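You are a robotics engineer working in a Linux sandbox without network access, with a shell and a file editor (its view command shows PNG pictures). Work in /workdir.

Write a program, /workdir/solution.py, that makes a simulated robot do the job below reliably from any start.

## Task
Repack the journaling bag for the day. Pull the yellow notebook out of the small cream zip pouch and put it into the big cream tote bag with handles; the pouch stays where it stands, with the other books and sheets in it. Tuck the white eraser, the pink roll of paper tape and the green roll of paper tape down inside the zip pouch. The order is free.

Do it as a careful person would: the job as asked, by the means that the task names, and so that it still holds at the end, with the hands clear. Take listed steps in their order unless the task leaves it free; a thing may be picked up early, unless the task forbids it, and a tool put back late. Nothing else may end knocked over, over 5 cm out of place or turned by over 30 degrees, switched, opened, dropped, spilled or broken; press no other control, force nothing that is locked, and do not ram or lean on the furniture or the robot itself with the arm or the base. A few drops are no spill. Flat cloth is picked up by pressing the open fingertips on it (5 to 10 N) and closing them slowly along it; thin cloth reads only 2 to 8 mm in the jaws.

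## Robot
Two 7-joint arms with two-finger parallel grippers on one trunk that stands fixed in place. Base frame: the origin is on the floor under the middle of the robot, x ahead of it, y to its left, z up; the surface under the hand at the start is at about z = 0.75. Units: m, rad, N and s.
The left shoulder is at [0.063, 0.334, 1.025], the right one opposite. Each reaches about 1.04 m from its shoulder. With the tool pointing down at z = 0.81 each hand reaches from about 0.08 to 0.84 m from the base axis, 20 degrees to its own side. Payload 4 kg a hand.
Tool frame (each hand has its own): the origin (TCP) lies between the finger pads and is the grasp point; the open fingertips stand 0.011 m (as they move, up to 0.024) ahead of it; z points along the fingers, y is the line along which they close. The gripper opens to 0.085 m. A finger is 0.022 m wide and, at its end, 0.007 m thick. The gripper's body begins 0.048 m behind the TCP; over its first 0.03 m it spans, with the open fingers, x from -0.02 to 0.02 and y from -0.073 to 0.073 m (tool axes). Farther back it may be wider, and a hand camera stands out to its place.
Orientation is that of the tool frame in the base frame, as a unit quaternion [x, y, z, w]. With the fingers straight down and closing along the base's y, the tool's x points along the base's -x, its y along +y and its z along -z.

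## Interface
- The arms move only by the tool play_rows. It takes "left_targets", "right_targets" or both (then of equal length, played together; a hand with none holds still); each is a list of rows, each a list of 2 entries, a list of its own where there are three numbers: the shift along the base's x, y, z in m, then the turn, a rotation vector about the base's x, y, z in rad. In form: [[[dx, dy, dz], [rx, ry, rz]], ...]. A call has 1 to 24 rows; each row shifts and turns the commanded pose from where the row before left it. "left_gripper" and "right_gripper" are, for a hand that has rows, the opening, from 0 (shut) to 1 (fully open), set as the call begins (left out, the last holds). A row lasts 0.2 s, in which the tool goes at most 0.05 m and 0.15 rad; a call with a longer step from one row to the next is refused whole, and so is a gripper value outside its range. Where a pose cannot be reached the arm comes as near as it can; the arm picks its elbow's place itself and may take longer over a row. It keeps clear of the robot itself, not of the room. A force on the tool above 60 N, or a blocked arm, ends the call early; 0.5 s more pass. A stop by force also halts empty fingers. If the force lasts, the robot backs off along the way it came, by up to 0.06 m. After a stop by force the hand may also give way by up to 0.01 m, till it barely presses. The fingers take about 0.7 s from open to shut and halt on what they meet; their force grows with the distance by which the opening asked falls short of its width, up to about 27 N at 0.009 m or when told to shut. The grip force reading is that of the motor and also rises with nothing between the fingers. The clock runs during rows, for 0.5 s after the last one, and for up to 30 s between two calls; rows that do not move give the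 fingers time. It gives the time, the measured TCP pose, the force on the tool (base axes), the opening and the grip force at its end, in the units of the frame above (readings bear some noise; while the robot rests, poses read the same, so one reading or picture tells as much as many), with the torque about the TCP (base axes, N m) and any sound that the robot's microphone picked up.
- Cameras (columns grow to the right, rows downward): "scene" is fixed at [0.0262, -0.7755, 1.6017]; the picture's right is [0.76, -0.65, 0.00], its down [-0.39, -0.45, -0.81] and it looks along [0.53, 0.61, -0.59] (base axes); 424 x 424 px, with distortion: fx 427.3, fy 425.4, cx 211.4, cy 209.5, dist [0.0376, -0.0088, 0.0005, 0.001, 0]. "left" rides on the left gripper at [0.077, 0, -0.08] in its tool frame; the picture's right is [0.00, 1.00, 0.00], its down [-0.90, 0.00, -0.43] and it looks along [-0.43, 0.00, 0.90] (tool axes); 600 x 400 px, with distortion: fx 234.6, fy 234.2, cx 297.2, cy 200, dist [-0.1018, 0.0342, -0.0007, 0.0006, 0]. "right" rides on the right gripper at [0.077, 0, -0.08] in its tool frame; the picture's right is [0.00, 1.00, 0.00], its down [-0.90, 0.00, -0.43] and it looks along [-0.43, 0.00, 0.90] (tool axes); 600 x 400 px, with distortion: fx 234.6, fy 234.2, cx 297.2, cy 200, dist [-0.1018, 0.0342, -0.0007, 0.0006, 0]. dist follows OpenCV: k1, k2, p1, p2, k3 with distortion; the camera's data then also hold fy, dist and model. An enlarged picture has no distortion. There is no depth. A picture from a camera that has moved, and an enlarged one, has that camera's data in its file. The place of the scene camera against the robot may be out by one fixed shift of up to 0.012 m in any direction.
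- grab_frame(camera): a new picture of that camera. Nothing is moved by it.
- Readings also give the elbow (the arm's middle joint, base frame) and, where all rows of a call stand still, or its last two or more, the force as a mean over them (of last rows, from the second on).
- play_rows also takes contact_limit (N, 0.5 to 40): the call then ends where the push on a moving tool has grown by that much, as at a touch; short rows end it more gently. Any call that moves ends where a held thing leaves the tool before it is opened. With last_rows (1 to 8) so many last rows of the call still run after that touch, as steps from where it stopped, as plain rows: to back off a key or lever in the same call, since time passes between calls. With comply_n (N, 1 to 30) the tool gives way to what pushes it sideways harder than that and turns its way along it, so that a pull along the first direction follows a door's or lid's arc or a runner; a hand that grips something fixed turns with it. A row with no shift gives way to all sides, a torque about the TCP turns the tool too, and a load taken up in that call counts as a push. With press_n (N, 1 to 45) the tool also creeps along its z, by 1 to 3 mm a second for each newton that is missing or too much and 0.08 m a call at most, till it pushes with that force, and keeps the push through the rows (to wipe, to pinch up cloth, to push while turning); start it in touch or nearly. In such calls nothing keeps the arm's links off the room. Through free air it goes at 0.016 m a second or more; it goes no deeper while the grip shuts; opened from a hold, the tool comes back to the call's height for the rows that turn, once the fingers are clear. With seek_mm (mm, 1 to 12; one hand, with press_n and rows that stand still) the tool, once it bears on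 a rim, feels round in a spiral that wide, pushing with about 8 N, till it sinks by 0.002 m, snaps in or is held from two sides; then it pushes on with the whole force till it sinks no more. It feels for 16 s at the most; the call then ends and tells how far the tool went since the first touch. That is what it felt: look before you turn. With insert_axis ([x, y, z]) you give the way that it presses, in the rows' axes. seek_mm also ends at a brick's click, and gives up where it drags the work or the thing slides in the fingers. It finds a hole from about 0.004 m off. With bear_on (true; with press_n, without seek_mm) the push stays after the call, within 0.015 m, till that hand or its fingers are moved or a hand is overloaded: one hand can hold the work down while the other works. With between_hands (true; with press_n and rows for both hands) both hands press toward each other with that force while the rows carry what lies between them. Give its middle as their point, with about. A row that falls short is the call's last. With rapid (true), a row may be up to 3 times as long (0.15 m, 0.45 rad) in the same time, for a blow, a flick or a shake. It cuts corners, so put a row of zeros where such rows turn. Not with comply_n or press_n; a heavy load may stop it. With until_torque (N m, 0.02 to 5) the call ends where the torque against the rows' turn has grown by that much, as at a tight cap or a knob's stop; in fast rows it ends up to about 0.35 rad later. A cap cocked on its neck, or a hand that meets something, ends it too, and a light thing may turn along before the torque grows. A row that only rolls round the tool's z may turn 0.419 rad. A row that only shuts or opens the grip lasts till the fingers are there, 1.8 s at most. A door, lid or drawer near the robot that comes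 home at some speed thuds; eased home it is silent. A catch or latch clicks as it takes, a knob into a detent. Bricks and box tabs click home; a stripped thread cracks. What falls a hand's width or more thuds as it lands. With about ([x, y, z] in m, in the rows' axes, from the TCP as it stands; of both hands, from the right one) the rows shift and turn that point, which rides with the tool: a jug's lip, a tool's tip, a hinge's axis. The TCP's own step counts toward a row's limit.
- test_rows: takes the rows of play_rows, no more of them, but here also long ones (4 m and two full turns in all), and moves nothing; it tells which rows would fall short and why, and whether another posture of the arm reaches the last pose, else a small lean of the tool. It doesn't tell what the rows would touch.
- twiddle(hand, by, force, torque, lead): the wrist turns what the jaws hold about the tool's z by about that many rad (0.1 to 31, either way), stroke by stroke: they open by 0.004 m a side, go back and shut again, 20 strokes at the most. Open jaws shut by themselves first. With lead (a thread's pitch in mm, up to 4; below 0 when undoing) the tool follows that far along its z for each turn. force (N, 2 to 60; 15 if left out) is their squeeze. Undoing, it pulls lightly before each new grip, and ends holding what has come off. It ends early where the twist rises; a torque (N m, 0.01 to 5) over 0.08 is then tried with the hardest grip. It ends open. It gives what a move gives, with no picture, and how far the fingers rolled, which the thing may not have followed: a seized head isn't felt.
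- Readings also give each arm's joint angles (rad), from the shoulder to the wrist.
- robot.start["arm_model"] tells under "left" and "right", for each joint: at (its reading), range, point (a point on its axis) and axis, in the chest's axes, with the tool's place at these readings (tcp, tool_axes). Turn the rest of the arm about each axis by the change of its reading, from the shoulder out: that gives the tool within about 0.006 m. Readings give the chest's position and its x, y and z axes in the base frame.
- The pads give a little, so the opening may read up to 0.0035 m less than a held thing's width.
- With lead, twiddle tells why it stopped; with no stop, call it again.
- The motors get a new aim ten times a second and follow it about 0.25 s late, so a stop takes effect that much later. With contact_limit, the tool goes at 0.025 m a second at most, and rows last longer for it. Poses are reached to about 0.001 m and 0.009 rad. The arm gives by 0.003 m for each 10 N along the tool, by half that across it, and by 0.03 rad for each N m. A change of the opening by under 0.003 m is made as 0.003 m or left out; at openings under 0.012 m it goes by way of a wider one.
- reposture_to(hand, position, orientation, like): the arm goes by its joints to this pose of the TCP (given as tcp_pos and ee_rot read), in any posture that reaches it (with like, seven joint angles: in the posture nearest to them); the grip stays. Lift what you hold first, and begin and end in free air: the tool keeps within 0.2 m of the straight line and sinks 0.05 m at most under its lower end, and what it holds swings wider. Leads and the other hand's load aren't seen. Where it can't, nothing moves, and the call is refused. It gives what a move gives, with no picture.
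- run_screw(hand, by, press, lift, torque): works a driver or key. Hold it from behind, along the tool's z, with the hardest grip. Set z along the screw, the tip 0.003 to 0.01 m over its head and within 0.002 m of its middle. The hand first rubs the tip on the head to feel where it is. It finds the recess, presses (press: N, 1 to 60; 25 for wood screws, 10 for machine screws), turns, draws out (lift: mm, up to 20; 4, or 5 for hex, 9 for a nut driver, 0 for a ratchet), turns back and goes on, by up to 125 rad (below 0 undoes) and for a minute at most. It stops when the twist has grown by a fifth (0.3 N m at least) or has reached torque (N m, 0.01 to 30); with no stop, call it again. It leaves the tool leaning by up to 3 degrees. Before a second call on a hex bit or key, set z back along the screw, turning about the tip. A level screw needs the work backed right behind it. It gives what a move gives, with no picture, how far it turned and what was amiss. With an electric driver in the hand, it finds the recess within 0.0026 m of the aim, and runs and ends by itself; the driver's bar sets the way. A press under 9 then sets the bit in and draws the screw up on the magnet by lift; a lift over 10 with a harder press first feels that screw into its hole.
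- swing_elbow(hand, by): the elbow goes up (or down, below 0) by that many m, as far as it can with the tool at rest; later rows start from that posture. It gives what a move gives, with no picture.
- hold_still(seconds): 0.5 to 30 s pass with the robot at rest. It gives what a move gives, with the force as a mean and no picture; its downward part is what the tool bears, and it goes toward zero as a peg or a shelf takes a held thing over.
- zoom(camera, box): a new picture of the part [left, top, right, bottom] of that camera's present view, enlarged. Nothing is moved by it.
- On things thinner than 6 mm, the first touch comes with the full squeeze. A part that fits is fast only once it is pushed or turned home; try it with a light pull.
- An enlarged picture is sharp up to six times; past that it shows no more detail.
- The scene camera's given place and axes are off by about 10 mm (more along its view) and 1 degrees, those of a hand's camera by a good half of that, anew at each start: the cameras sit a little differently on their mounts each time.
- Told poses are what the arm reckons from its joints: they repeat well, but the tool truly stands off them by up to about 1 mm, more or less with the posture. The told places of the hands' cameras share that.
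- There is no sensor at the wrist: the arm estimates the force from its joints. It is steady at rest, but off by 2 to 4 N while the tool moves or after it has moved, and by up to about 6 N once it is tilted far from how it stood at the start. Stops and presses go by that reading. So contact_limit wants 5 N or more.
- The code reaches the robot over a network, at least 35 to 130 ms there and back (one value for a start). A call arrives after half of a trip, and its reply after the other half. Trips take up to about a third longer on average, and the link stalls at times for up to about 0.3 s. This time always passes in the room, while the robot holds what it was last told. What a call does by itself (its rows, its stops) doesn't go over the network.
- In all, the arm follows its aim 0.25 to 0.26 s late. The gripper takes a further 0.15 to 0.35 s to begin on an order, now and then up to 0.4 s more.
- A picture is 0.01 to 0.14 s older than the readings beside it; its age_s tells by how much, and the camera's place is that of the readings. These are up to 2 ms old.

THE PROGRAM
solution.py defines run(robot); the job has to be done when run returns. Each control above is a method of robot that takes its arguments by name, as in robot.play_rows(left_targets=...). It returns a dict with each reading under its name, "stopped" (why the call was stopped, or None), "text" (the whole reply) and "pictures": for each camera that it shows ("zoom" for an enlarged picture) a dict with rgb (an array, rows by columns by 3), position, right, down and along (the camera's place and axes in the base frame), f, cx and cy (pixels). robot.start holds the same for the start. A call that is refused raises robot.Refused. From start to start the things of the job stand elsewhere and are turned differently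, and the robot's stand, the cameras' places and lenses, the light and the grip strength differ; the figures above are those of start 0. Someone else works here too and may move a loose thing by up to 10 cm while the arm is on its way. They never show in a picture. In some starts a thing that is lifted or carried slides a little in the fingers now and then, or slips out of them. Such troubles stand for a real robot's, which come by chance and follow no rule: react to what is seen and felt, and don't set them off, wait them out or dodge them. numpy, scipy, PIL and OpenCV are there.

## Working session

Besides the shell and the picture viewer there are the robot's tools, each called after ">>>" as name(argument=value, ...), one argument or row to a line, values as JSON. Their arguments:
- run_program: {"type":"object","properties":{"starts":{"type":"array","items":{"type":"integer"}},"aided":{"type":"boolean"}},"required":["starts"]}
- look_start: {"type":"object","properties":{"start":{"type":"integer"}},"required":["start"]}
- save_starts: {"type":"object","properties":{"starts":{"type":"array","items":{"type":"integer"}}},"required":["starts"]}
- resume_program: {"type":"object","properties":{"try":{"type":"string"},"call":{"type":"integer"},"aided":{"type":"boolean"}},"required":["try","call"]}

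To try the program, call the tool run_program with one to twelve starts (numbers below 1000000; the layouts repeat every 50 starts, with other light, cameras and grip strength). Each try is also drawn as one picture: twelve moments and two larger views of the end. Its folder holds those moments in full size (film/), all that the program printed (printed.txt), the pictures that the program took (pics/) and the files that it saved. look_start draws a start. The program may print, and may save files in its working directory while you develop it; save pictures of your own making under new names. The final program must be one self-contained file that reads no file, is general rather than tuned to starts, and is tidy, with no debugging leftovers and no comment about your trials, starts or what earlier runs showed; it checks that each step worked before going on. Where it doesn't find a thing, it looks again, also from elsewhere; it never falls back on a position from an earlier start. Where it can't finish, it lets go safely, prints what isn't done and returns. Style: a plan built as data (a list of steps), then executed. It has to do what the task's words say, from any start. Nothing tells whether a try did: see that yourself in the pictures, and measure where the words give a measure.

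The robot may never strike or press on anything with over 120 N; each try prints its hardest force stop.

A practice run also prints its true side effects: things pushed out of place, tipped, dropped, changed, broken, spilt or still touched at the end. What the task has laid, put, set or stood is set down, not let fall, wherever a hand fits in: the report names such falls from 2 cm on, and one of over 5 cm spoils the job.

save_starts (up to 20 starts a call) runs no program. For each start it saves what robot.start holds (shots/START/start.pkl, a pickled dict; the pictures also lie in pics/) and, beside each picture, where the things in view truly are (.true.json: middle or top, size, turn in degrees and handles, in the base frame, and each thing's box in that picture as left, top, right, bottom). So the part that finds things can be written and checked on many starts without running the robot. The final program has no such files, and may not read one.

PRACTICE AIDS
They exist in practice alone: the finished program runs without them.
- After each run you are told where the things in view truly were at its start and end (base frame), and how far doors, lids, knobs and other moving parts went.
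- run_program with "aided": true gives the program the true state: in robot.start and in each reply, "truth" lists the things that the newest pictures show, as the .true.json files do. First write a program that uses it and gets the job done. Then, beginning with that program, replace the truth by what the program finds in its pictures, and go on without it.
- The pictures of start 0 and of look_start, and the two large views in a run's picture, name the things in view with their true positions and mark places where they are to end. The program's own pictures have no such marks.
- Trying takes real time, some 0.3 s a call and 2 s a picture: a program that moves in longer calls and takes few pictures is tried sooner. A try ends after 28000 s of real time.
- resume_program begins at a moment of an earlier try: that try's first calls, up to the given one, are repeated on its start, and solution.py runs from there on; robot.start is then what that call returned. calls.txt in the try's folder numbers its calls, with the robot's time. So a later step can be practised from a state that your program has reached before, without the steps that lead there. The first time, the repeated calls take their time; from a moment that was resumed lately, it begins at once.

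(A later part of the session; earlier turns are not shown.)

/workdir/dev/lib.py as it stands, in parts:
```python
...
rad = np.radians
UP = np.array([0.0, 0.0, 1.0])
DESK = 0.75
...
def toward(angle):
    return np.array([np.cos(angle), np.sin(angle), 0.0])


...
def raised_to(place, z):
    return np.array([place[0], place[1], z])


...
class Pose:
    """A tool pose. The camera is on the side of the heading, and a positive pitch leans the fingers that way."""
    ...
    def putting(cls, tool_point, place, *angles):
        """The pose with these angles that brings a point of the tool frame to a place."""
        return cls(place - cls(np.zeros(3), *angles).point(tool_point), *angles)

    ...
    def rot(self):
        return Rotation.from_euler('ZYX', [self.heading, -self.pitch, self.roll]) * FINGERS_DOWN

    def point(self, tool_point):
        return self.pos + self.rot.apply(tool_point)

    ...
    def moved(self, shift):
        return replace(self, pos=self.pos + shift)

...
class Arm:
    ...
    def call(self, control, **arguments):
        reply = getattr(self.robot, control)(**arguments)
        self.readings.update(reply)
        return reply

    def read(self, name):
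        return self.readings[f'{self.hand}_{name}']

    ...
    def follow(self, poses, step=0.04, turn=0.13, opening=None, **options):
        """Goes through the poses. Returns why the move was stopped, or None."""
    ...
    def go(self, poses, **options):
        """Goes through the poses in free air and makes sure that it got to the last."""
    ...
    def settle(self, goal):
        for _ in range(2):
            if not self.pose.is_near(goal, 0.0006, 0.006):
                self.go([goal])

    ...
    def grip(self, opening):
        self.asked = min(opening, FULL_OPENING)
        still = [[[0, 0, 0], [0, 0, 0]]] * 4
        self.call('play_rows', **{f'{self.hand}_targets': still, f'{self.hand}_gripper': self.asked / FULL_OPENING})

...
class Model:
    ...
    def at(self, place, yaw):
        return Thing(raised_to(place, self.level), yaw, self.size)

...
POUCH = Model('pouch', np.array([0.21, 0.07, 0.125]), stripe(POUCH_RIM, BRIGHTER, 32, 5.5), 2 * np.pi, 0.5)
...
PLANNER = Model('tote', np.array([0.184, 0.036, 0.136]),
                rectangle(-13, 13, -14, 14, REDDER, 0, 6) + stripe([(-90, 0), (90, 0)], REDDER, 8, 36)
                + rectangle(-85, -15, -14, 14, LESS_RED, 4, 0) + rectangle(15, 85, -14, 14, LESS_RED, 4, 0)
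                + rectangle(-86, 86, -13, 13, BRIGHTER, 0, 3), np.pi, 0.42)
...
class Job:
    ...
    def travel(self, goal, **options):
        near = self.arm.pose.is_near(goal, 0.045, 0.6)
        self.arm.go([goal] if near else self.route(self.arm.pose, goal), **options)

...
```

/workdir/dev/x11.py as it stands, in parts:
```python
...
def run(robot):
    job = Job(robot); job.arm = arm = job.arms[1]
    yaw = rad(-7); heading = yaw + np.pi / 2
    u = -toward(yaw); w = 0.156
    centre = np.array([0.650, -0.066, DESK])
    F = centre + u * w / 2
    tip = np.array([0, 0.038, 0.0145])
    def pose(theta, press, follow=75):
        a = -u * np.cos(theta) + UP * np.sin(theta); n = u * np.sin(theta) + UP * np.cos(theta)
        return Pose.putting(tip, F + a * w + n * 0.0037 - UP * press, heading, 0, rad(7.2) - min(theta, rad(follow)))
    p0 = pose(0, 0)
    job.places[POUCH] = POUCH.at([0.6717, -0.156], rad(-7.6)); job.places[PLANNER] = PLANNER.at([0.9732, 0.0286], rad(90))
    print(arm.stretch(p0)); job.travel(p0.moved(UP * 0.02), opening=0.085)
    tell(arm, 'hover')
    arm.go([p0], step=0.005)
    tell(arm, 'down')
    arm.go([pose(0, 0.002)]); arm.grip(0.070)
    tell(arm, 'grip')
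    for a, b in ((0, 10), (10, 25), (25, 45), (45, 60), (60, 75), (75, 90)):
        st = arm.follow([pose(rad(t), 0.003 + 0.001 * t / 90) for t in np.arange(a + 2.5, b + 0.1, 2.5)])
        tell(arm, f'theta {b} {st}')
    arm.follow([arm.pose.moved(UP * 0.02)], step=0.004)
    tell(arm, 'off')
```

>>> resume_program(
  try="044_start337",
  call=52,
  aided=true,
)

```text
start 337: the program ran to its end; ended at 163 s after 21 calls; force stops 0; side effects: yellow notebook was dropped, not set down; yellow notebook was let fall 15 cm into its place; picture: runs/051_start337/film.png
truly, at the start (base frame, m): yellow notebook middle [0.677, -0.156, 0.808], turned 82.0 degrees; canvas tote bag middle [0.968, 0.024, 0.834]; eraser middle [0.401, -0.111, 0.756], turned 156.0 degrees; canvas zip pouch middle [0.671, -0.155, 0.808]; washi tape roll middle [0.497, 0.128, 0.757], turned 170.0 degrees; washi tape roll middle [0.545, 0.354, 0.757], turned 160.0 degrees; sticker sheet middle [0.663, -0.179, 0.807], its own corners [[0.605, -0.173, 0.751], [0.72, -0.189, 0.751], [0.72, -0.185, 0.862], [0.606, -0.17, 0.862]], 10% lying open; sticker sheet middle [0.663, -0.178, 0.805], its own corners [[0.602, -0.171, 0.751], [0.723, -0.187, 0.751], [0.723, -0.185, 0.859], [0.603, -0.169, 0.859]], 10% lying open; kraft card middle [0.666, -0.182, 0.807], its own corners [[0.621, -0.177, 0.751], [0.711, -0.189, 0.751], [0.711, -0.185, 0.863], [0.622, -0.173, 0.863]], 11% lying open; grey notebook middle [0.67, -0.17, 0.802], turned 83.0 degrees; grey notebook cover middle [0.671, -0.162, 0.803], turned to -0.0 degrees (shut 0.0, open 180.0); yellow notebook cover middle [0.678, -0.149, 0.807], turned to 0.0 degrees (shut 0.0, open 180.0); zip pull middle [0.759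, -0.178, 0.877], turned to -5.7 degrees (shut 0.0, open 25.0); white memo book middle [0.679, -0.14, 0.803], turned -89.0 degrees; white memo book cover middle [0.68, -0.133, 0.804], turned to -0.0 degrees (shut 0.0, open 180.0); black sticker album cover middle [0.679, -0.128, 0.8], turned to -0.0 degrees (shut 0.0, open 180.0)
truly, at the end (base frame, m): yellow notebook middle [0.646, -0.063, 0.758], turned 83.0 degrees; canvas tote bag middle [0.968, 0.024, 0.834]; eraser middle [0.401, -0.111, 0.756], turned 156.0 degrees; canvas zip pouch middle [0.671, -0.156, 0.808]; washi tape roll middle [0.497, 0.128, 0.757], turned 170.0 degrees; washi tape roll middle [0.545, 0.354, 0.757], turned 160.0 degrees; yellow notebook cover middle [0.645, -0.064, 0.751], turned to -0.0 degrees (shut 0.0, open 180.0); white memo book cover middle [0.68, -0.137, 0.804], turned to -0.0 degrees (shut 0.0, open 180.0); white memo book middle [0.679, -0.143, 0.803], turned -94.0 degrees; sticker sheet middle [0.663, -0.18, 0.807], its own corners [[0.605, -0.176, 0.751], [0.72, -0.187, 0.751], [0.72, -0.183, 0.862], [0.605, -0.173, 0.862]], 9% lying open; grey notebook middle [0.67, -0.17, 0.802], turned 85.0 degrees; kraft card middle [0.666, -0.182, 0.807], its own corners [[0.621, -0.179, 0.751], [0.711, -0.187, 0.751], [0.711, -0.183, 0.863], [0.622, -0.176, 0.863]], 12% lying open; zip pull middle [0.762, -0.175, 0.869], turned to 25.0 degrees (shut 0.0, open 25.0); paper scrap middle [0.749, -0.004, 0.75], its own corners [[0.742, 0.0, 0.75], [0.752, -0.012, 0.75], [0.756, -0.008, 0.75], [0.746, 0.003, 0.75]], 100% lying open; lobster clasp middle [0.765, -0.186, 0.83], turned to -3.4 degrees (shut 0.0, open 110.0); acrylic charm middle [0.78, -0.224, 0.77], turned to -89.3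 degrees (shut 0.0, open 120.0)
truly, parts that move: grey notebook cover turns from 0 (shut) to 180 (open) degrees: -0 at the start, -0 to -0 on the way, 0 at the end; yellow notebook cover turns from 0 (shut) to 180 (open) degrees: 0 at the start, 0 to 0 on the way, -0 at the end; zip pull turns from 0 (shut) to 25 (open) degrees: -5.7 at the start, -5.7 to 25 on the way, 25 at the end; white memo book cover turns from 0 (shut) to 180 (open) degrees: -0 at the start, -0 to -0 on the way, -0 at the end; black sticker album cover turns from 0 (shut) to 180 (open) degrees: -0 at the start, -0 to -0 on the way, -0 at the end; key ring turns from 0 (shut) to 120 (open) degrees: 0.7 at the start, -13 to 0.7 on the way, -13 at the end; lobster clasp turns from 0 (shut) to 110 (open) degrees: -3.3 at the start, -3.4 to -3.3 on the way, -3.4 at the end; acrylic charm turns from 0 (shut) to 120 (open) degrees: -89.1 at the start, -89.3 to -89.1 on the way, -89.3 at the end
0.7199528188178638
hover w 85.2 roll 7 [692.  -71.2 792.2] F [-2.1, -1.2, -0.2] [0.24, -0.11, -0.01] ([0.65, -0.064, 0.758], 180, [0.753, 0.763]) -0.0
down w 85.2 roll 7 [692.1 -70.9 772.6] F [0.3, -0.8, 1.2] [0.18, 0.1, 0.12] ([0.65, -0.064, 0.758], 180, [0.753, 0.763]) -0.0
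grip w 70.4 roll 7 [692.2 -71.3 773.8] F [-0.1, -2.4, 5.2] [0.29, 0.12, -0.05] ([0.649, -0.063, 0.758], 180, [0.753, 0.763]) -0.0
theta 10 None w 70.0 roll -3 [685.8 -70.4 786.6] F [-0.2, 0.9, 0.1] [-0.08, 0.06, 0.07] ([0.646, -0.063, 0.758], 180, [0.753, 0.763]) -0.0
theta 25 None w 70.0 roll -18 [670.9 -68.9 819.2] F [-0.4, -0.8, -0.1] [0.15, 0.08, -0.02] ([0.646, -0.063, 0.758], 180, [0.753, 0.763]) -0.0
theta 45 None w 70.0 roll -38 [640.7 -63.9 847.8] F [0.4, 0.5, 0.2] [0.11, 0.22, -0.2] ([0.646, -0.063, 0.758], 180, [0.753, 0.763]) -0.0
theta 60 None w 70.0 roll -53 [612.3 -62.1 861.4] F [1.6, 1.2, 0.2] [0.16, 0.33, -0.15] ([0.646, -0.063, 0.758], 180, [0.753, 0.763]) -0.0
theta 75 None w 70.0 roll -68 [581.9 -57.8 868.4] F [0.9, 1.7, 0.8] [0.19, 0.35, -0.29] ([0.646, -0.063, 0.758], 180, [0.753, 0.763]) -0.0
theta 90 None w 70.0 roll -68 [541.2 -52.5 872.2] F [2.8, 0.1, -0.5] [0.16, 0.24, -0.14] ([0.646, -0.063, 0.758], 180, [0.753, 0.763]) -0.0
off w 70.0 roll -68 [540.7 -52.4 891.7] F [0.9, -0.1, 0.1] [0.3, 0.22, -0.04] ([0.646, -0.063, 0.758], 180, [0.753, 0.763]) -0.0
```

```bash
cd /workdir/dev; python - <<'EOF'
s = open('x11.py').read()
s = s.replace("arm.go([pose(0, 0.002)]); arm.grip(0.070)", "arm.follow([pose(0, 0.004)]); arm.grip(0.066)")
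s = s.replace("((0, 10), (10, 25), (25, 45), (45, 60), (60, 75), (75, 90))", "((0, 1), (1, 2), (2, 4), (4, 7), (7, 11), (11, 20), (20, 45), (45, 60), (60, 75), (75, 90))")
s = s.replace("0.003 + 0.001 * t / 90) for t in np.arange(a + 2.5, b + 0.1, 2.5)", "0.005) for t in np.linspace(a, b, 2 + (b - a) // 3)[1:]")
open('x11.py', 'w').write(s)
EOF
cat lib.py x11.py > ../solution.py
```

```text
(no output)
```

>>> resume_program(
  try="044_start337",
  call=52,
  aided=true,
)

```text
start 337: the program ran to its end; ended at 169 s after 29 calls; force stops 0; side effects: yellow notebook was dropped, not set down; yellow notebook was let fall 15 cm into its place; picture: runs/052_start337/film.png
truly, at the start (base frame, m): yellow notebook middle [0.677, -0.156, 0.808], turned 82.0 degrees; canvas tote bag middle [0.968, 0.024, 0.834]; eraser middle [0.401, -0.111, 0.756], turned 156.0 degrees; canvas zip pouch middle [0.671, -0.155, 0.808]; washi tape roll middle [0.497, 0.128, 0.757], turned 170.0 degrees; washi tape roll middle [0.545, 0.354, 0.757], turned 160.0 degrees; sticker sheet middle [0.663, -0.179, 0.807], its own corners [[0.605, -0.173, 0.751], [0.72, -0.189, 0.751], [0.72, -0.185, 0.862], [0.606, -0.17, 0.862]], 10% lying open; sticker sheet middle [0.663, -0.178, 0.805], its own corners [[0.602, -0.171, 0.751], [0.723, -0.187, 0.751], [0.723, -0.185, 0.859], [0.603, -0.169, 0.859]], 10% lying open; kraft card middle [0.666, -0.182, 0.807], its own corners [[0.621, -0.177, 0.751], [0.711, -0.189, 0.751], [0.711, -0.185, 0.863], [0.622, -0.173, 0.863]], 11% lying open; grey notebook middle [0.67, -0.17, 0.802], turned 83.0 degrees; grey notebook cover middle [0.671, -0.162, 0.803], turned to -0.0 degrees (shut 0.0, open 180.0); yellow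 notebook cover middle [0.678, -0.149, 0.807], turned to 0.0 degrees (shut 0.0, open 180.0); zip pull middle [0.759, -0.178, 0.877], turned to -5.7 degrees (shut 0.0, open 25.0); white memo book middle [0.679, -0.14, 0.803], turned -89.0 degrees; white memo book cover middle [0.68, -0.133, 0.804], turned to -0.0 degrees (shut 0.0, open 180.0); black sticker album cover middle [0.679, -0.128, 0.8], turned to -0.0 degrees (shut 0.0, open 180.0)
truly, at the end (base frame, m): yellow notebook middle [0.642, -0.063, 0.758], turned 83.0 degrees; canvas tote bag middle [0.968, 0.024, 0.834]; eraser middle [0.401, -0.111, 0.756], turned 156.0 degrees; canvas zip pouch middle [0.671, -0.156, 0.808]; washi tape roll middle [0.497, 0.128, 0.757], turned 170.0 degrees; washi tape roll middle [0.545, 0.354, 0.757], turned 160.0 degrees; yellow notebook cover middle [0.642, -0.064, 0.751], turned to -0.0 degrees (shut 0.0, open 180.0); white memo book cover middle [0.68, -0.137, 0.804], turned to -0.0 degrees (shut 0.0, open 180.0); white memo book middle [0.679, -0.144, 0.803], turned -93.0 degrees; sticker sheet middle [0.663, -0.18, 0.807], its own corners [[0.605, -0.176, 0.751], [0.72, -0.187, 0.751], [0.72, -0.183, 0.862], [0.605, -0.173, 0.862]], 9% lying open; grey notebook middle [0.67, -0.17, 0.802], turned 85.0 degrees; kraft card middle [0.666, -0.182, 0.807], its own corners [[0.621, -0.179, 0.751], [0.711, -0.187, 0.751], [0.711, -0.183, 0.863], [0.622, -0.176, 0.863]], 12% lying open; pouch zip slider middle [0.766, -0.165, 0.875], turned 169.0 degrees; zip pull middle [0.762, -0.176, 0.869], turned to 25.0 degrees (shut 0.0, open 25.0); paper scrap middle [0.749, -0.004, 0.75], its own corners [[0.742, 0.0, 0.75], [0.752, -0.012, 0.75], [0.756, -0.008, 0.75], [0.746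, 0.003, 0.75]], 100% lying open; acrylic charm middle [0.78, -0.225, 0.77], turned to -89.2 degrees (shut 0.0, open 120.0)
truly, parts that move: grey notebook cover turns from 0 (shut) to 180 (open) degrees: -0 at the start, -0 to -0 on the way, 0 at the end; yellow notebook cover turns from 0 (shut) to 180 (open) degrees: 0 at the start, 0 to 0 on the way, -0 at the end; zip pull turns from 0 (shut) to 25 (open) degrees: -5.7 at the start, -5.7 to 25 on the way, 25 at the end; white memo book cover turns from 0 (shut) to 180 (open) degrees: -0 at the start, -0 to -0 on the way, -0 at the end; black sticker album cover turns from 0 (shut) to 180 (open) degrees: -0 at the start, -0 to -0 on the way, -0 at the end; key ring turns from 0 (shut) to 120 (open) degrees: 0.7 at the start, -13 to 0.7 on the way, -13 at the end; lobster clasp turns from 0 (shut) to 110 (open) degrees: -3.3 at the start, -3.4 to -3.3 on the way, -3.4 at the end; acrylic charm turns from 0 (shut) to 120 (open) degrees: -89.1 at the start, -89.2 to -89.1 on the way, -89.2 at the end
0.7199528188178638
hover w 85.2 roll 7 [691.7 -71.1 792.3] F [-1.9, -0.8, 0.0] [0.22, -0.08, 0.02] ([0.65, -0.064, 0.758], 180, [0.753, 0.763]) -0.0
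down w 85.2 roll 7 [691.8 -70.9 772.2] F [-0.2, -0.9, 1.1] [0.17, 0.03, 0.11] ([0.65, -0.064, 0.758], 180, [0.753, 0.763]) -0.0
grip w 66.0 roll 8 [692.5 -71.2 775.2] F [0.6, -2.1, 2.5] [0.29, 0.13, -0.03] ([0.642, -0.063, 0.758], 180, [0.753, 0.763]) -0.0
theta 1 None w 67.2 roll 7 [691. -71. 775.] F [0.5, -2.4, 9.4] [0.41, 0.65, 0.09] ([0.642, -0.063, 0.758], 180, [0.753, 0.763]) -0.0
theta 2 None w 68.0 roll 6 [690.6 -70.5 775.2] F [-0.5, -2.6, 12.4] [0.37, 0.74, 0.06] ([0.642, -0.063, 0.758], 180, [0.753, 0.763]) -0.0
theta 4 None w 68.3 roll 3 [689.7 -70.4 776.4] F [-2.7, -2.5, 14.2] [0.17, 0.71, 0.04] ([0.642, -0.063, 0.758], 180, [0.753, 0.763]) -0.0
theta 7 None w 68.0 roll 0 [687.3 -70.5 778.2] F [-1.4, -0.1, 9.5] [-0.02, 0.42, 0.02] ([0.642, -0.063, 0.758], 180, [0.753, 0.763]) -0.0
theta 11 None w 66.0 roll -5 [687.1 -71.  785.3] F [-1.0, 0.9, 0.6] [0.01, -0.13, -0.04] ([0.642, -0.063, 0.758], 180, [0.753, 0.763]) -0.0
theta 20 None w 66.0 roll -13 [676.8 -68.6 807.8] F [-0.3, 0.3, -0.1] [-0.05, -0.08, -0.03] ([0.642, -0.063, 0.758], 180, [0.753, 0.763]) -0.0
theta 45 None w 66.0 roll -38 [640.8 -66.  845. ] F [0.2, 0.7, 1.0] [-0.03, 0.28, -0.04] ([0.642, -0.063, 0.758], 180, [0.753, 0.763]) -0.0
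theta 60 None w 66.0 roll -53 [612.5 -61.3 861.1] F [0.9, -0.8, 0.9] [0.32, 0.33, 0.08] ([0.642, -0.063, 0.758], 180, [0.753, 0.763]) -0.0
theta 75 None w 66.0 roll -68 [581.7 -57.9 867.2] F [0.7, 1.3, 0.1] [0.11, 0.33, -0.43] ([0.642, -0.063, 0.758], 180, [0.753, 0.763]) -0.0
theta 90 None w 66.0 roll -68 [541.2 -52.5 870.6] F [0.7, 0.8, 0.3] [0.24, 0.33, -0.11] ([0.642, -0.063, 0.758], 180, [0.753, 0.763]) -0.0
off w 66.0 roll -68 [540.7 -52.7 890.8] F [0.8, 1.4, -0.5] [0.04, 0.13, -0.34] ([0.642, -0.063, 0.758], 180, [0.753, 0.763]) -0.0
```

```bash
cd /workdir/dev; cat > x11.py <<'EOF'

np.set_printoptions(precision=1, suppress=True, linewidth=200)
def tell(arm, tag):
    a = arm.robot.grab_frame(camera=arm.hand)
    T = {t['name']: t for t in a.get('truth') or []}
    t, c = T.get('yellow notebook'), T.get('yellow notebook cover')
    if tag: print(tag, 'w %.1f' % (arm.opening * 1e3), 'g', arm.read('grasp_force'), 'roll %.1f' % np.degrees(arm.pose.roll), arm.pose.pos * 1e3, 'F', arm.read('wrist_force'), arm.read('wrist_torque'), t and (t['centre'], t.get('tilt')), c and c['now'])
    return t
def play(arm, poses, opening=None, **k):
    rows = [[(b.pos - a.pos).tolist(), (b.rot * a.rot.inv()).as_rotvec().tolist()] for a, b in zip(poses, poses[1:])]
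    if opening is not None: k[arm.hand + '_gripper'] = opening / 0.085
    r = arm.call('play_rows', **{arm.hand + '_targets': rows}, **k)
    for l in r['text'].split('\n'):
        if not l.startswith(('left', 'right_', 'time', 'chest')): print('   >', l[:160])

def run(robot):
    job = Job(robot); job.arm = arm = job.arms[1]
    job.places[POUCH] = POUCH.at([0.6717, -0.156], rad(-7.6)); job.places[PLANNER] = PLANNER.at([0.9732, 0.0286], rad(90))
    yaw = rad(-7); heading = yaw + np.pi / 2
    u = -toward(yaw); w = 0.156
    centre = np.array([0.650, -0.066, DESK])
    for roll0, press, shut in ((6, 0.004, 0.072), (6, 0.008, 0.068), (6, 0.008, 0.055)):
        F = centre + u * w / 2
        def pose(theta, press):
            a = -u * np.cos(theta) + UP * np.sin(theta); n = u * np.sin(theta) + UP * np.cos(theta)
            return Pose.putting([0, -0.0425, 0.011], F + a * (w - 0.083) + n * 0.0132 - UP * press, heading, 0, rad(roll0) - theta)
        job.travel(pose(0, -0.01), opening=0.085)
        arm.settle(pose(0, -0.01))
        play(arm, [pose(0, -0.01), pose(0, 0), pose(0, press), pose(0, press)]); tell(arm, f'== {roll0} {press} {shut} down')
        play(arm, [pose(0, press)] * 4 + [pose(rad(1), press)], shut); tell(arm, 'grip')
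        play(arm, [pose(rad(t), press) for t in (1, 2, 3, 4, 5)]); tell(arm, '5')
        play(arm, [pose(rad(t), press) for t in (5, 7, 9, 12, 15)]); tell(arm, '15')
        play(arm, [pose(rad(t), press) for t in (15, 10, 5, 0)] + [pose(0, -0.002), pose(0, -0.02)])
        t = tell(arm, ''); centre = np.array([t['centre'][0], t['centre'][1] - 0.002, DESK])
EOF
cat lib.py x11.py > ../solution.py
```

```text
(no output)
```

>>> resume_program(
  try="044_start337",
  call=52,
  aided=true,
)

```text
start 337: the program ran to its end; ended at 183 s after 39 calls; force stops 0; side effects: yellow notebook was dropped, not set down; yellow notebook was let fall 15 cm into its place; picture: runs/053_start337/film.png
truly, at the start (base frame, m): yellow notebook middle [0.677, -0.156, 0.808], turned 82.0 degrees; canvas tote bag middle [0.968, 0.024, 0.834]; eraser middle [0.401, -0.111, 0.756], turned 156.0 degrees; canvas zip pouch middle [0.671, -0.155, 0.808]; washi tape roll middle [0.497, 0.128, 0.757], turned 170.0 degrees; washi tape roll middle [0.545, 0.354, 0.757], turned 160.0 degrees; sticker sheet middle [0.663, -0.179, 0.807], its own corners [[0.605, -0.173, 0.751], [0.72, -0.189, 0.751], [0.72, -0.185, 0.862], [0.606, -0.17, 0.862]], 10% lying open; sticker sheet middle [0.663, -0.178, 0.805], its own corners [[0.602, -0.171, 0.751], [0.723, -0.187, 0.751], [0.723, -0.185, 0.859], [0.603, -0.169, 0.859]], 10% lying open; kraft card middle [0.666, -0.182, 0.807], its own corners [[0.621, -0.177, 0.751], [0.711, -0.189, 0.751], [0.711, -0.185, 0.863], [0.622, -0.173, 0.863]], 11% lying open; grey notebook middle [0.67, -0.17, 0.802], turned 83.0 degrees; grey notebook cover middle [0.671, -0.162, 0.803], turned to -0.0 degrees (shut 0.0, open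 180.0); yellow notebook cover middle [0.678, -0.149, 0.807], turned to 0.0 degrees (shut 0.0, open 180.0); zip pull middle [0.759, -0.178, 0.877], turned to -5.7 degrees (shut 0.0, open 25.0); white memo book middle [0.679, -0.14, 0.803], turned -89.0 degrees; white memo book cover middle [0.68, -0.133, 0.804], turned to -0.0 degrees (shut 0.0, open 180.0); black sticker album cover middle [0.679, -0.128, 0.8], turned to -0.0 degrees (shut 0.0, open 180.0)
truly, at the end (base frame, m): yellow notebook middle [0.62, -0.061, 0.758], turned 83.0 degrees; canvas tote bag middle [0.968, 0.024, 0.834]; eraser middle [0.401, -0.111, 0.756], turned 156.0 degrees; canvas zip pouch middle [0.671, -0.156, 0.808]; washi tape roll middle [0.497, 0.128, 0.757], turned 170.0 degrees; washi tape roll middle [0.545, 0.354, 0.757], turned 160.0 degrees; black sticker album cover middle [0.679, -0.131, 0.8], turned to -0.0 degrees (shut 0.0, open 180.0); yellow notebook cover middle [0.62, -0.062, 0.751], turned to -0.0 degrees (shut 0.0, open 180.0); white memo book cover middle [0.68, -0.139, 0.804], turned to -0.0 degrees (shut 0.0, open 180.0); white memo book middle [0.679, -0.145, 0.803], turned -92.0 degrees; paper scrap middle [0.749, -0.004, 0.75], its own corners [[0.742, 0.0, 0.75], [0.752, -0.012, 0.75], [0.756, -0.008, 0.75], [0.746, 0.003, 0.75]], 100% lying open; grey notebook middle [0.67, -0.17, 0.802], turned 85.0 degrees; lobster clasp middle [0.765, -0.186, 0.83], turned to -3.8 degrees (shut 0.0, open 110.0); zip pull middle [0.762, -0.175, 0.869], turned to 25.0 degrees (shut 0.0, open 25.0); acrylic charm middle [0.78, -0.225, 0.77], turned to -89.8 degrees (shut 0.0, open 120.0); black journal cover middle [0.924, 0.055, 0.807], turned to 1.0 degrees (shut 0.0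, open 180.0)
truly, parts that move: grey notebook cover turns from 0 (shut) to 180 (open) degrees: -0 at the start, -0 to -0 on the way, 0 at the end; yellow notebook cover turns from 0 (shut) to 180 (open) degrees: 0 at the start, 0 to 0 on the way, -0 at the end; zip pull turns from 0 (shut) to 25 (open) degrees: -5.7 at the start, -5.7 to 25 on the way, 25 at the end; white memo book cover turns from 0 (shut) to 180 (open) degrees: -0 at the start, -0 to -0 on the way, -0 at the end; black sticker album cover turns from 0 (shut) to 180 (open) degrees: -0 at the start, -0 to -0 on the way, -0 at the end; key ring turns from 0 (shut) to 120 (open) degrees: 0.7 at the start, -13 to 0.7 on the way, -13 at the end; lobster clasp turns from 0 (shut) to 110 (open) degrees: -3.3 at the start, -3.8 to -3.3 on the way, -3.8 at the end; acrylic charm turns from 0 (shut) to 120 (open) degrees: -89.2 at the start, -89.8 to -89.2 on the way, -89.8 at the end
is now the measured one
grip w 73.3 g 2.8 roll 5.4 [687.  -69.2 774.1] F [-2.4, -0.2, 7.0] [0.02, 0.12, 0.13] ([0.644, -0.062, 0.758], 180) -0.0
   > right joints allow a turn about the tool's z of: [4.363, -2.269]
5 w 72.1 g 0.1 roll 0.9 [685.8 -68.4 777.8] F [-0.1, 0.2, 0.0] [-0.06, 0.04, 0.01] ([0.644, -0.062, 0.758], 180) -0.0
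   > right joints allow a turn about the tool's z of: [4.538, -2.618]
15 w 72.1 g 0.0 roll -8.9 [679.3 -68.1 798.1] F [-0.6, 0.6, 0.2] [0.0, 0.07, 0.0] ([0.644, -0.062, 0.758], 180) -0.0
   > right joints allow a turn about the tool's z of: [4.189, -2.094]
   > right joints allow a turn about the tool's z of: [4.189, -2.269]
== 6 0.008 0.068 down w 85.7 g 1.5 roll 6.4 [681.1 -68.6 768.2] F [-1.3, -1.9, 10.9] [0.21, 0.5, 0.01] ([0.644, -0.062, 0.758], 180) -0.0
   > right joints allow a turn about the tool's z of: [4.189, -2.269]
grip w 72.8 g 16.9 roll 6.3 [682.6 -69.5 773.6] F [5.3, -0.8, 13.1] [0.23, 1.03, 0.12] ([0.641, -0.062, 0.758], 180) -0.0
   > right joints allow a turn about the tool's z of: [4.363, -2.269]
   > stopped in row 4 (right hand): the held thing left the tool; the commanded pose is now the measured one
5 w 64.8 g 2.5 roll 2.1 [680.8 -70.  779.2] F [0.8, -0.1, 2.3] [0.06, 0.3, -0.2] ([0.636, -0.062, 0.758], 180) -0.0
   > right joints allow a turn about the tool's z of: [4.538, -2.618]
15 w 68.0 g 0.0 roll -8.3 [674.1 -69.2 797.4] F [-0.3, 0.6, -0.2] [-0.13, 0.14, 0.11] ([0.636, -0.062, 0.758], 180) -0.0
   > right joints allow a turn about the tool's z of: [4.189, -2.094]
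   > right joints allow a turn about the tool's z of: [4.189, -2.269]
== 6 0.008 0.055 down w 85.2 g 1.4 roll 6.7 [674.4 -68.9 768.1] F [-1.9, -1.1, 8.7] [0.04, 0.29, -0.05] ([0.636, -0.062, 0.758], 180) -0.0
   > right joints allow a turn about the tool's z of: [4.189, -2.269]
grip w 61.5 g 24.4 roll 6.4 [678.  -69.  777.1] F [5.0, 0.0, 15.9] [0.02, 0.96, 0.07] ([0.63, -0.061, 0.758], 180) -0.0
   > right joints allow a turn about the tool's z of: [4.363, -2.443]
5 w 58.5 g 15.4 roll 2.3 [675.2 -69.  780.5] F [3.9, -1.4, 11.0] [-0.04, 0.91, 0.18] ([0.627, -0.061, 0.758], 180) -0.0
   > right joints allow a turn about the tool's z of: [4.363, -2.443]
   > stopped in row 3 (right hand): the held thing left the tool; the commanded pose is now the measured one
15 w 51.7 g 0.0 roll -3.0 [670.6 -68.3 785. ] F [1.1, 0.1, 1.6] [0.02, 0.25, 0.15] ([0.627, -0.06, 0.758], 180) -0.0
   > right joints allow a turn about the tool's z of: [4.014, -1.92]
```

```bash
cd /workdir/dev; python - <<'EOF'
s = open('x11.py').read()
i = s.index("    yaw = rad(-7)")
s = s[:i].replace("if not l.startswith(('left', 'right_', 'time', 'chest'))", "if l.startswith('stopped')") + '''    yaw = rad(-7)
    centre = np.array([0.650, -0.066, DESK])
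    d = lambda dz, s=0: Pose.putting([0, 0, 0.011], centre + UP * (0.0132 + dz) + toward(yaw + np.pi / 2) * s + [-0.6 * s, 0, 0], yaw + np.pi / 2)
    job.travel(d(0.01), opening=0.085)
    play(arm, [d(0.01), d(0), d(-0.004), d(-0.004)] + [d(-0.004, s) for s in np.linspace(0.007, 0.07, 10)]); t = tell(arm, 'dragged')
    print(t)
    arm.go([arm.pose.moved(UP * 0.03)])
    yaw = rad(t['yaw'] - 90); heading = yaw
    u = toward(yaw + np.pi / 2); w = 0.109
    centre = np.array([t['centre'][0], t['centre'][1] - 0.002, DESK])
    for roll0, press, shut in ((6, 0.006, 0.074), (6, 0.008, 0.068), (5, 0.010, 0.068)):
        F = centre + u * w / 2
        def pose(theta, press):
            a = -u * np.cos(theta) + UP * np.sin(theta); n = u * np.sin(theta) + UP * np.cos(theta)
            return Pose.putting([0, -0.0425, 0.011], F + a * (w - 0.084) + n * 0.0132 - UP * press, heading, 0, rad(roll0) - theta)
        job.travel(pose(0, -0.01), opening=0.085)
        arm.settle(pose(0, -0.01))
        play(arm, [pose(0, -0.01), pose(0, 0), pose(0, press), pose(0, press)]); tell(arm, f'== {roll0} {press} {shut} down')
        play(arm, [pose(0, press)] * 4 + [pose(rad(1), press)], shut); tell(arm, 'grip')
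        play(arm, [pose(rad(t), press) for t in (1, 2, 3, 4, 5)]); tell(arm, '5')
        play(arm, [pose(rad(t), press) for t in (5, 7, 9, 12, 15)]); tell(arm, '15')
        play(arm, [pose(rad(t), press) for t in (15, 10, 5, 0)] + [pose(0, -0.002), pose(0, -0.02)])
        t = tell(arm, ''); centre = np.array([t['centre'][0], t['centre'][1] - 0.002, DESK])
'''
open('x11.py', 'w').write(s)
EOF
cat lib.py x11.py > ../solution.py
```

```text
(no output)
```

>>> resume_program(
  try="044_start337",
  call=52,
  aided=true,
)

```text
start 337: the program ran to its end; ended at 192 s after 43 calls; force stops 0; side effects: none; picture: runs/054_start337/film.png
truly, at the start (base frame, m): yellow notebook middle [0.677, -0.156, 0.808], turned 82.0 degrees; canvas tote bag middle [0.968, 0.024, 0.834]; eraser middle [0.401, -0.111, 0.756], turned 156.0 degrees; canvas zip pouch middle [0.671, -0.155, 0.808]; washi tape roll middle [0.497, 0.128, 0.757], turned 170.0 degrees; washi tape roll middle [0.545, 0.354, 0.757], turned 160.0 degrees; sticker sheet middle [0.663, -0.179, 0.807], its own corners [[0.605, -0.173, 0.751], [0.72, -0.189, 0.751], [0.72, -0.185, 0.862], [0.606, -0.17, 0.862]], 10% lying open; sticker sheet middle [0.663, -0.178, 0.805], its own corners [[0.602, -0.171, 0.751], [0.723, -0.187, 0.751], [0.723, -0.185, 0.859], [0.603, -0.169, 0.859]], 10% lying open; kraft card middle [0.666, -0.182, 0.807], its own corners [[0.621, -0.177, 0.751], [0.711, -0.189, 0.751], [0.711, -0.185, 0.863], [0.622, -0.173, 0.863]], 11% lying open; grey notebook middle [0.67, -0.17, 0.802], turned 83.0 degrees; grey notebook cover middle [0.671, -0.162, 0.803], turned to -0.0 degrees (shut 0.0, open 180.0); yellow notebook cover middle [0.678, -0.149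, 0.807], turned to 0.0 degrees (shut 0.0, open 180.0); zip pull middle [0.759, -0.178, 0.877], turned to -5.7 degrees (shut 0.0, open 25.0); white memo book middle [0.679, -0.14, 0.803], turned -89.0 degrees; white memo book cover middle [0.68, -0.133, 0.804], turned to -0.0 degrees (shut 0.0, open 180.0); black sticker album cover middle [0.679, -0.128, 0.8], turned to -0.0 degrees (shut 0.0, open 180.0)
truly, at the end (base frame, m): yellow notebook middle [0.629, 0.04, 0.758], turned 83.0 degrees; canvas tote bag middle [0.968, 0.024, 0.834]; eraser middle [0.401, -0.111, 0.756], turned 156.0 degrees; canvas zip pouch middle [0.671, -0.155, 0.808]; washi tape roll middle [0.497, 0.128, 0.757], turned 170.0 degrees; washi tape roll middle [0.545, 0.354, 0.757], turned 160.0 degrees; yellow notebook cover middle [0.629, 0.039, 0.751], turned to -0.0 degrees (shut 0.0, open 180.0); paper scrap middle [0.749, -0.004, 0.75], its own corners [[0.742, 0.0, 0.75], [0.752, -0.012, 0.75], [0.756, -0.008, 0.75], [0.746, 0.003, 0.75]], 100% lying open; white memo book cover middle [0.68, -0.136, 0.804], turned to -0.0 degrees (shut 0.0, open 180.0); white memo book middle [0.679, -0.142, 0.803], turned -94.0 degrees; grey notebook middle [0.67, -0.17, 0.802], turned 85.0 degrees; zip pull middle [0.762, -0.175, 0.869], turned to 25.0 degrees (shut 0.0, open 25.0); lobster clasp middle [0.765, -0.186, 0.83], turned to -3.3 degrees (shut 0.0, open 110.0); acrylic charm middle [0.78, -0.224, 0.77], turned to -89.3 degrees (shut 0.0, open 120.0); black journal cover middle [0.924, 0.055, 0.807], turned to 1.0 degrees (shut 0.0, open 180.0); black journal middle [0.935, 0.055, 0.805], turned -80.0 degrees
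truly, parts that move: grey notebook cover turns from 0 (shut) to 180 (open) degrees: -0 at the start, -0 to -0 on the way, 0 at the end; yellow notebook cover turns from 0 (shut) to 180 (open) degrees: 0 at the start, 0 to 0 on the way, -0 at the end; zip pull turns from 0 (shut) to 25 (open) degrees: -5.7 at the start, -5.7 to 25 on the way, 25 at the end; white memo book cover turns from 0 (shut) to 180 (open) degrees: -0 at the start, -0 to -0 on the way, -0 at the end; black sticker album cover turns from 0 (shut) to 180 (open) degrees: -0 at the start, -0 to -0 on the way, -0 at the end; key ring turns from 0 (shut) to 120 (open) degrees: 0.7 at the start, -13 to 0.7 on the way, -13 at the end; lobster clasp turns from 0 (shut) to 110 (open) degrees: -3.3 at the start, -3.3 to -3.3 on the way, -3.3 at the end; acrylic charm turns from 0 (shut) to 120 (open) degrees: -89.3 at the start, -89.3 to -89.3 on the way, -89.3 at the end
dragged w 85.7 g 1.1 roll -0.2 [619.2   1.3 773.3] F [-0.7, -3.5, 5.2] [0.22, -0.18, 0.06] ([0.62, 0.003, 0.758], 180) -0.0
{'name': 'yellow notebook', 'centre': [0.62, 0.003, 0.758], 'size': [0.114, 0.156, 0.01], 'yaw': 83.0, 'tilt': 180, 'foot_top_z': [0.753, 0.763]}
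== 6 0.006 0.074 down w 85.7 g 1.6 roll 6.5 [618.7 -11.7 768. ] F [-3.5, -2.0, 8.3] [0.22, 0.09, 0.24] ([0.62, 0.004, 0.758], 180) -0.0
   > stopped in row 4 (right hand): the held thing left the tool; the commanded pose is now the measured one
grip w 70.4 g 0.3 roll 6.6 [623.2 -12.2 774.3] F [-1.8, -0.3, 2.5] [0.12, -0.1, -0.01] ([0.625, 0.012, 0.758], 180) -0.0
   > stopped in row 1 (right hand): the held thing left the tool; the commanded pose is now the measured one
5 w 74.5 g 0.0 roll 5.6 [622.2 -11.5 773.9] F [-0.3, 0.0, 0.2] [-0.04, -0.05, 0.03] ([0.625, 0.012, 0.758], 180) -0.0
15 w 74.5 g 0.0 roll -4.5 [623.1  -6.1 784.5] F [-1.2, -0.7, 0.9] [0.17, -0.18, 0.0] ([0.625, 0.012, 0.758], 180) -0.0
== 6 0.008 0.068 down w 85.7 g 0.6 roll 6.6 [623.6  -3.7 767.8] F [-3.8, -2.3, 11.6] [0.21, 0.05, 0.0] ([0.625, 0.012, 0.758], 180) -0.0
grip w 70.4 g 18.8 roll 6.8 [627.8  -3.8 773.7] F [-1.7, -4.2, 12.6] [0.88, -0.17, 0.12] ([0.63, 0.02, 0.758], 180) -0.0
5 w 69.5 g 16.8 roll 2.7 [627.9  -2.2 776.9] F [-1.0, -2.9, 13.5] [0.82, -0.01, 0.07] ([0.63, 0.02, 0.758], 180) -0.0
15 w 69.2 g 14.4 roll -7.3 [628.7   3.5 789.1] F [-0.8, -4.0, 12.8] [0.94, 0.05, -0.01] ([0.63, 0.023, 0.767], 170) -0.0
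   > stopped in row 5 (right hand): the held thing left the tool; the commanded pose is now the measured one
== 5 0.01 0.068 down w 85.7 g 1.3 roll 5.6 [626.6   7.6 768.4] F [-3.5, -2.6, 11.5] [0.58, -0.06, 0.05] ([0.628, 0.022, 0.758], 180) -0.0
grip w 70.0 g 15.3 roll 6.1 [630.4   7.5 774.6] F [0.5, -4.2, 14.3] [1.22, 0.05, -0.17] ([0.632, 0.031, 0.758], 180) -0.0
5 w 69.2 g 15.5 roll 1.8 [630.4   8.9 777.8] F [0.9, -2.0, 13.5] [0.83, 0.26, -0.05] ([0.632, 0.032, 0.758], 180) -0.0
   > stopped in row 4 (right hand): the held thing left the tool; the commanded pose is now the measured one
15 w 69.5 g 0.0 roll -9.1 [626.9  15.9 782.4] F [-0.4, -1.1, 2.0] [0.22, 0.11, 0.1] ([0.629, 0.04, 0.758], 180) -0.0
```

```bash
cd /workdir/dev; python - <<'EOF'
s = open('x11.py').read()
i = s.index("    yaw = rad(t['yaw'] - 90); heading = yaw")
s = s[:i] + '''    w = 0.109
    for roll0, press, shut, end in ((7, 0.008, 0.075, 20), (8, 0.008, 0.072, 20), (7, 0.011, 0.073, 20), (7, 0.008, 0.073, 90)):
        yaw = rad(t['yaw'] - 90); heading = yaw
        u = toward(yaw + np.pi / 2)
        centre = np.array([t['centre'][0], t['centre'][1] - 0.002, DESK])
        touch = Pose.putting([0, -0.0425, 0.011], centre + u * (0.085 - w / 2) + UP * 0.0132, heading, 0, rad(roll0))
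        job.travel(touch.moved(UP * 0.02 - u * 0.008), opening=0.085)
        arm.go([touch.moved(UP * 0.002 - u * 0.008), touch.moved(UP * 0.002 + u * 0.002)], step=0.006)
        arm.follow([touch.moved(u * 0.002 - UP * press)], step=0.004); tell(arm, f'== {roll0} {press} {shut} down')
        arm.grip(shut); tell(arm, 'grip')
        start = arm.pose
        F = raised_to(start.point([0, arm.opening / 2, 0.013]) + u * w, DESK)
        def pose(theta):
            r = Rotation.from_rotvec(toward(heading) * -rad(theta))
            tip = start.point([0, arm.opening / 2, 0.013])
            return Pose.putting([0, arm.opening / 2, 0.013], F + r.apply(tip - F), heading, start.pitch, start.roll - rad(min(theta, 75)))
        for a, b in ((0, 6), (6, 20), (20, 45), (45, 60), (60, 75), (75, 82), (82, 90)):
            if b <= end:
                play(arm, [pose(x) for x in np.linspace(a, b, 2 + (b - a) // 3)]); tell(arm, str(b))
        if end < 90:
            play(arm, [pose(x) for x in (20, 15, 10, 5, 0)]); arm.grip(0.085)
        arm.follow([arm.pose.moved(UP * 0.03)], step=0.005)
        t = tell(arm, 'off')
'''
open('x11.py', 'w').write(s)
EOF
cat lib.py x11.py > ../solution.py
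```

```text
(no output)
```

>>> resume_program(
  try="044_start337",
  call=52,
  aided=true,
)

```text
start 337: the program ran to its end; ended at 222 s after 68 calls; force stops 0; side effects: none; picture: runs/055_start337/film.png
truly, at the start (base frame, m): yellow notebook middle [0.677, -0.156, 0.808], turned 82.0 degrees; canvas tote bag middle [0.968, 0.024, 0.834]; eraser middle [0.401, -0.111, 0.756], turned 156.0 degrees; canvas zip pouch middle [0.671, -0.155, 0.808]; washi tape roll middle [0.497, 0.128, 0.757], turned 170.0 degrees; washi tape roll middle [0.545, 0.354, 0.757], turned 160.0 degrees; sticker sheet middle [0.663, -0.179, 0.807], its own corners [[0.605, -0.173, 0.751], [0.72, -0.189, 0.751], [0.72, -0.185, 0.862], [0.606, -0.17, 0.862]], 10% lying open; sticker sheet middle [0.663, -0.178, 0.805], its own corners [[0.602, -0.171, 0.751], [0.723, -0.187, 0.751], [0.723, -0.185, 0.859], [0.603, -0.169, 0.859]], 10% lying open; kraft card middle [0.666, -0.182, 0.807], its own corners [[0.621, -0.177, 0.751], [0.711, -0.189, 0.751], [0.711, -0.185, 0.863], [0.622, -0.173, 0.863]], 11% lying open; grey notebook middle [0.67, -0.17, 0.802], turned 83.0 degrees; grey notebook cover middle [0.671, -0.162, 0.803], turned to -0.0 degrees (shut 0.0, open 180.0); yellow notebook cover middle [0.678, -0.149, 0.807], turned to 0.0 degrees (shut 0.0, open 180.0); zip pull middle [0.759, -0.178, 0.877], turned to -5.7 degrees (shut 0.0, open 25.0); white memo book middle [0.679, -0.14, 0.803], turned -89.0 degrees; white memo book cover middle [0.68, -0.133, 0.804], turned to -0.0 degrees (shut 0.0, open 180.0); black sticker album cover middle [0.679, -0.128, 0.8], turned to -0.0 degrees (shut 0.0, open 180.0)
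truly, at the end (base frame, m): yellow notebook middle [0.638, 0.06, 0.758], turned 85.0 degrees; canvas tote bag middle [0.968, 0.024, 0.834]; eraser middle [0.401, -0.111, 0.756], turned 156.0 degrees; canvas zip pouch middle [0.671, -0.155, 0.808]; washi tape roll middle [0.497, 0.128, 0.757], turned 170.0 degrees; washi tape roll middle [0.545, 0.354, 0.757], turned 160.0 degrees; paper scrap middle [0.749, -0.004, 0.75], its own corners [[0.742, 0.0, 0.75], [0.752, -0.012, 0.75], [0.756, -0.008, 0.75], [0.746, 0.003, 0.75]], 100% lying open; white memo book cover middle [0.68, -0.136, 0.804], turned to -0.0 degrees (shut 0.0, open 180.0); white memo book middle [0.679, -0.142, 0.803], turned -95.0 degrees; grey notebook middle [0.67, -0.17, 0.802], turned 85.0 degrees; zip pull middle [0.762, -0.175, 0.869], turned to 25.0 degrees (shut 0.0, open 25.0); lobster clasp middle [0.765, -0.186, 0.83], turned to -3.3 degrees (shut 0.0, open 110.0); black journal cover middle [0.924, 0.055, 0.807], turned to 1.0 degrees (shut 0.0, open 180.0); black journal middle [0.935, 0.055, 0.805], turned -80.0 degrees; acrylic charm middle [0.78, -0.224, 0.77], turned to -89.3 degrees (shut 0.0, open 120.0); flowered planner cover middle [0.958, 0.03, 0.821], turned to 0.0 degrees (shut 0.0, open 180.0)
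truly, parts that move: grey notebook cover turns from 0 (shut) to 180 (open) degrees: -0 at the start, -0 to -0 on the way, 0 at the end; yellow notebook cover turns from 0 (shut) to 180 (open) degrees: 0 at the start, 0 to 0 on the way, -0 at the end; zip pull turns from 0 (shut) to 25 (open) degrees: -5.7 at the start, -5.7 to 25 on the way, 25 at the end; white memo book cover turns from 0 (shut) to 180 (open) degrees: -0 at the start, -0 to -0 on the way, -0 at the end; black sticker album cover turns from 0 (shut) to 180 (open) degrees: -0 at the start, -0 to -0 on the way, -0 at the end; key ring turns from 0 (shut) to 120 (open) degrees: 0.7 at the start, -13 to 0.7 on the way, -13 at the end; lobster clasp turns from 0 (shut) to 110 (open) degrees: -3.3 at the start, -3.3 to -3.3 on the way, -3.3 at the end; acrylic charm turns from 0 (shut) to 120 (open) degrees: -89.3 at the start, -89.3 to -89.3 on the way, -89.3 at the end
766.8] F [-3.9, -2.9, 10.3] [0.0, 0.14, -0.01] ([0.626, 0.02, 0.758], 180) -0.0
grip w 69.5 g 10.0 roll 9.8 [626.6   4.9 772.7] F [-1.1, 0.1, 4.0] [0.63, -0.01, 0.01] ([0.629, 0.033, 0.759], 179) -0.0
6 w 72.4 g 0.1 roll 3.3 [626.7   6.6 778.7] F [-0.8, -0.1, 1.1] [-0.01, -0.04, -0.12] ([0.629, 0.033, 0.758], 180) -0.0
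20 w 72.4 g 0.1 roll -10.8 [628.4  15.8 795.6] F [0.5, -0.2, 0.4] [-0.05, 0.02, 0.08] ([0.629, 0.033, 0.758], 180) -0.0
off w 85.2 g 0.1 roll 9.4 [626.4   3.4 800.7] F [1.1, -0.3, -1.1] [0.02, 0.17, 0.03] ([0.629, 0.032, 0.758], 180) -0.0
== 7 0.011 0.073 down w 85.7 g 0.7 roll 7.7 [629.4  20.1 766.9] F [-4.9, -5.2, 14.7] [0.37, -0.16, 0.0] ([0.631, 0.036, 0.758], 180) -0.0
grip w 76.8 g 16.4 roll 8.9 [632.2  21.  770. ] F [-1.4, -4.9, 14.3] [0.85, 0.01, -0.03] ([0.634, 0.041, 0.758], 180) -0.0
6 w 76.3 g 16.8 roll 3.4 [632.3  23.2 776.8] F [0.2, -2.2, 12.4] [0.87, 0.05, -0.05] ([0.634, 0.042, 0.763], 174) -0.0
20 w 75.7 g 16.4 roll -11.1 [632.5  32.2 793.5] F [-2.9, -3.8, 15.7] [0.86, 0.14, 0.0] ([0.634, 0.048, 0.775], 160) -0.0
off w 85.2 g 0.2 roll 7.1 [628.1  19.1 787.5] F [-0.5, -0.1, 0.3] [0.08, 0.13, 0.12] ([0.634, 0.046, 0.758], 180) -0.0
== 7 0.008 0.073 down w 85.7 g 0.7 roll 7.6 [633.9  33.6 767. ] F [-3.1, -2.6, 9.2] [0.08, -0.07, 0.13] ([0.635, 0.049, 0.758], 180) -0.0
grip w 70.4 g 17.0 roll 9.2 [637.3  34.6 772.5] F [-1.5, -2.4, 11.1] [1.09, -0.06, 0.0] ([0.638, 0.059, 0.758], 180) -0.0
   > stopped in row 1 (right hand): the held thing left the tool; the commanded pose is now the measured one
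6 w 73.6 g 0.5 roll 6.7 [637.5  35.9 772.7] F [-0.1, -1.6, 1.4] [0.15, 0.23, -0.04] ([0.638, 0.059, 0.758], 180) -0.0
20 w 73.3 g 0.1 roll -7.6 [639.   44.8 787.8] F [-0.7, 0.2, 0.3] [-0.13, -0.05, 0.09] ([0.638, 0.06, 0.758], 180) -0.0
45 w 73.3 g 0.1 roll -12.1 [637.5  48.  794.3] F [-0.6, -0.1, -0.4] [0.14, 0.0, 0.09] ([0.638, 0.06, 0.758], 180) -0.0
60 w 73.3 g 0.1 roll -12.7 [635.9  47.9 794. ] F [0.2, -0.1, 0.2] [0.01, 0.14, 0.05] ([0.638, 0.06, 0.758], 180) -0.0
75 w 73.3 g 0.0 roll -13.1 [634.3  48.3 793.8] F [0.4, -0.5, -0.3] [0.19, 0.2, -0.04] ([0.638, 0.06, 0.758], 180) -0.0
82 w 73.3 g 0.0 roll -13.2 [633.8  51.2 794.8] F [0.7, -0.6, 0.1] [-0.05, 0.11, -0.05] ([0.638, 0.06, 0.758], 180) -0.0
90 w 73.3 g 0.0 roll -13.1 [633.1  55.9 794.8] F [0.8, -1.1, 0.0] [0.02, 0.27, 0.08] ([0.638, 0.06, 0.758], 180) -0.0
off w 73.3 g 0.0 roll -12.6 [632.2  54.5 825.7] F [-0.5, -0.7, 1.6] [0.29, 0.05, 0.03] ([0.638, 0.06, 0.758], 180) -0.0
```

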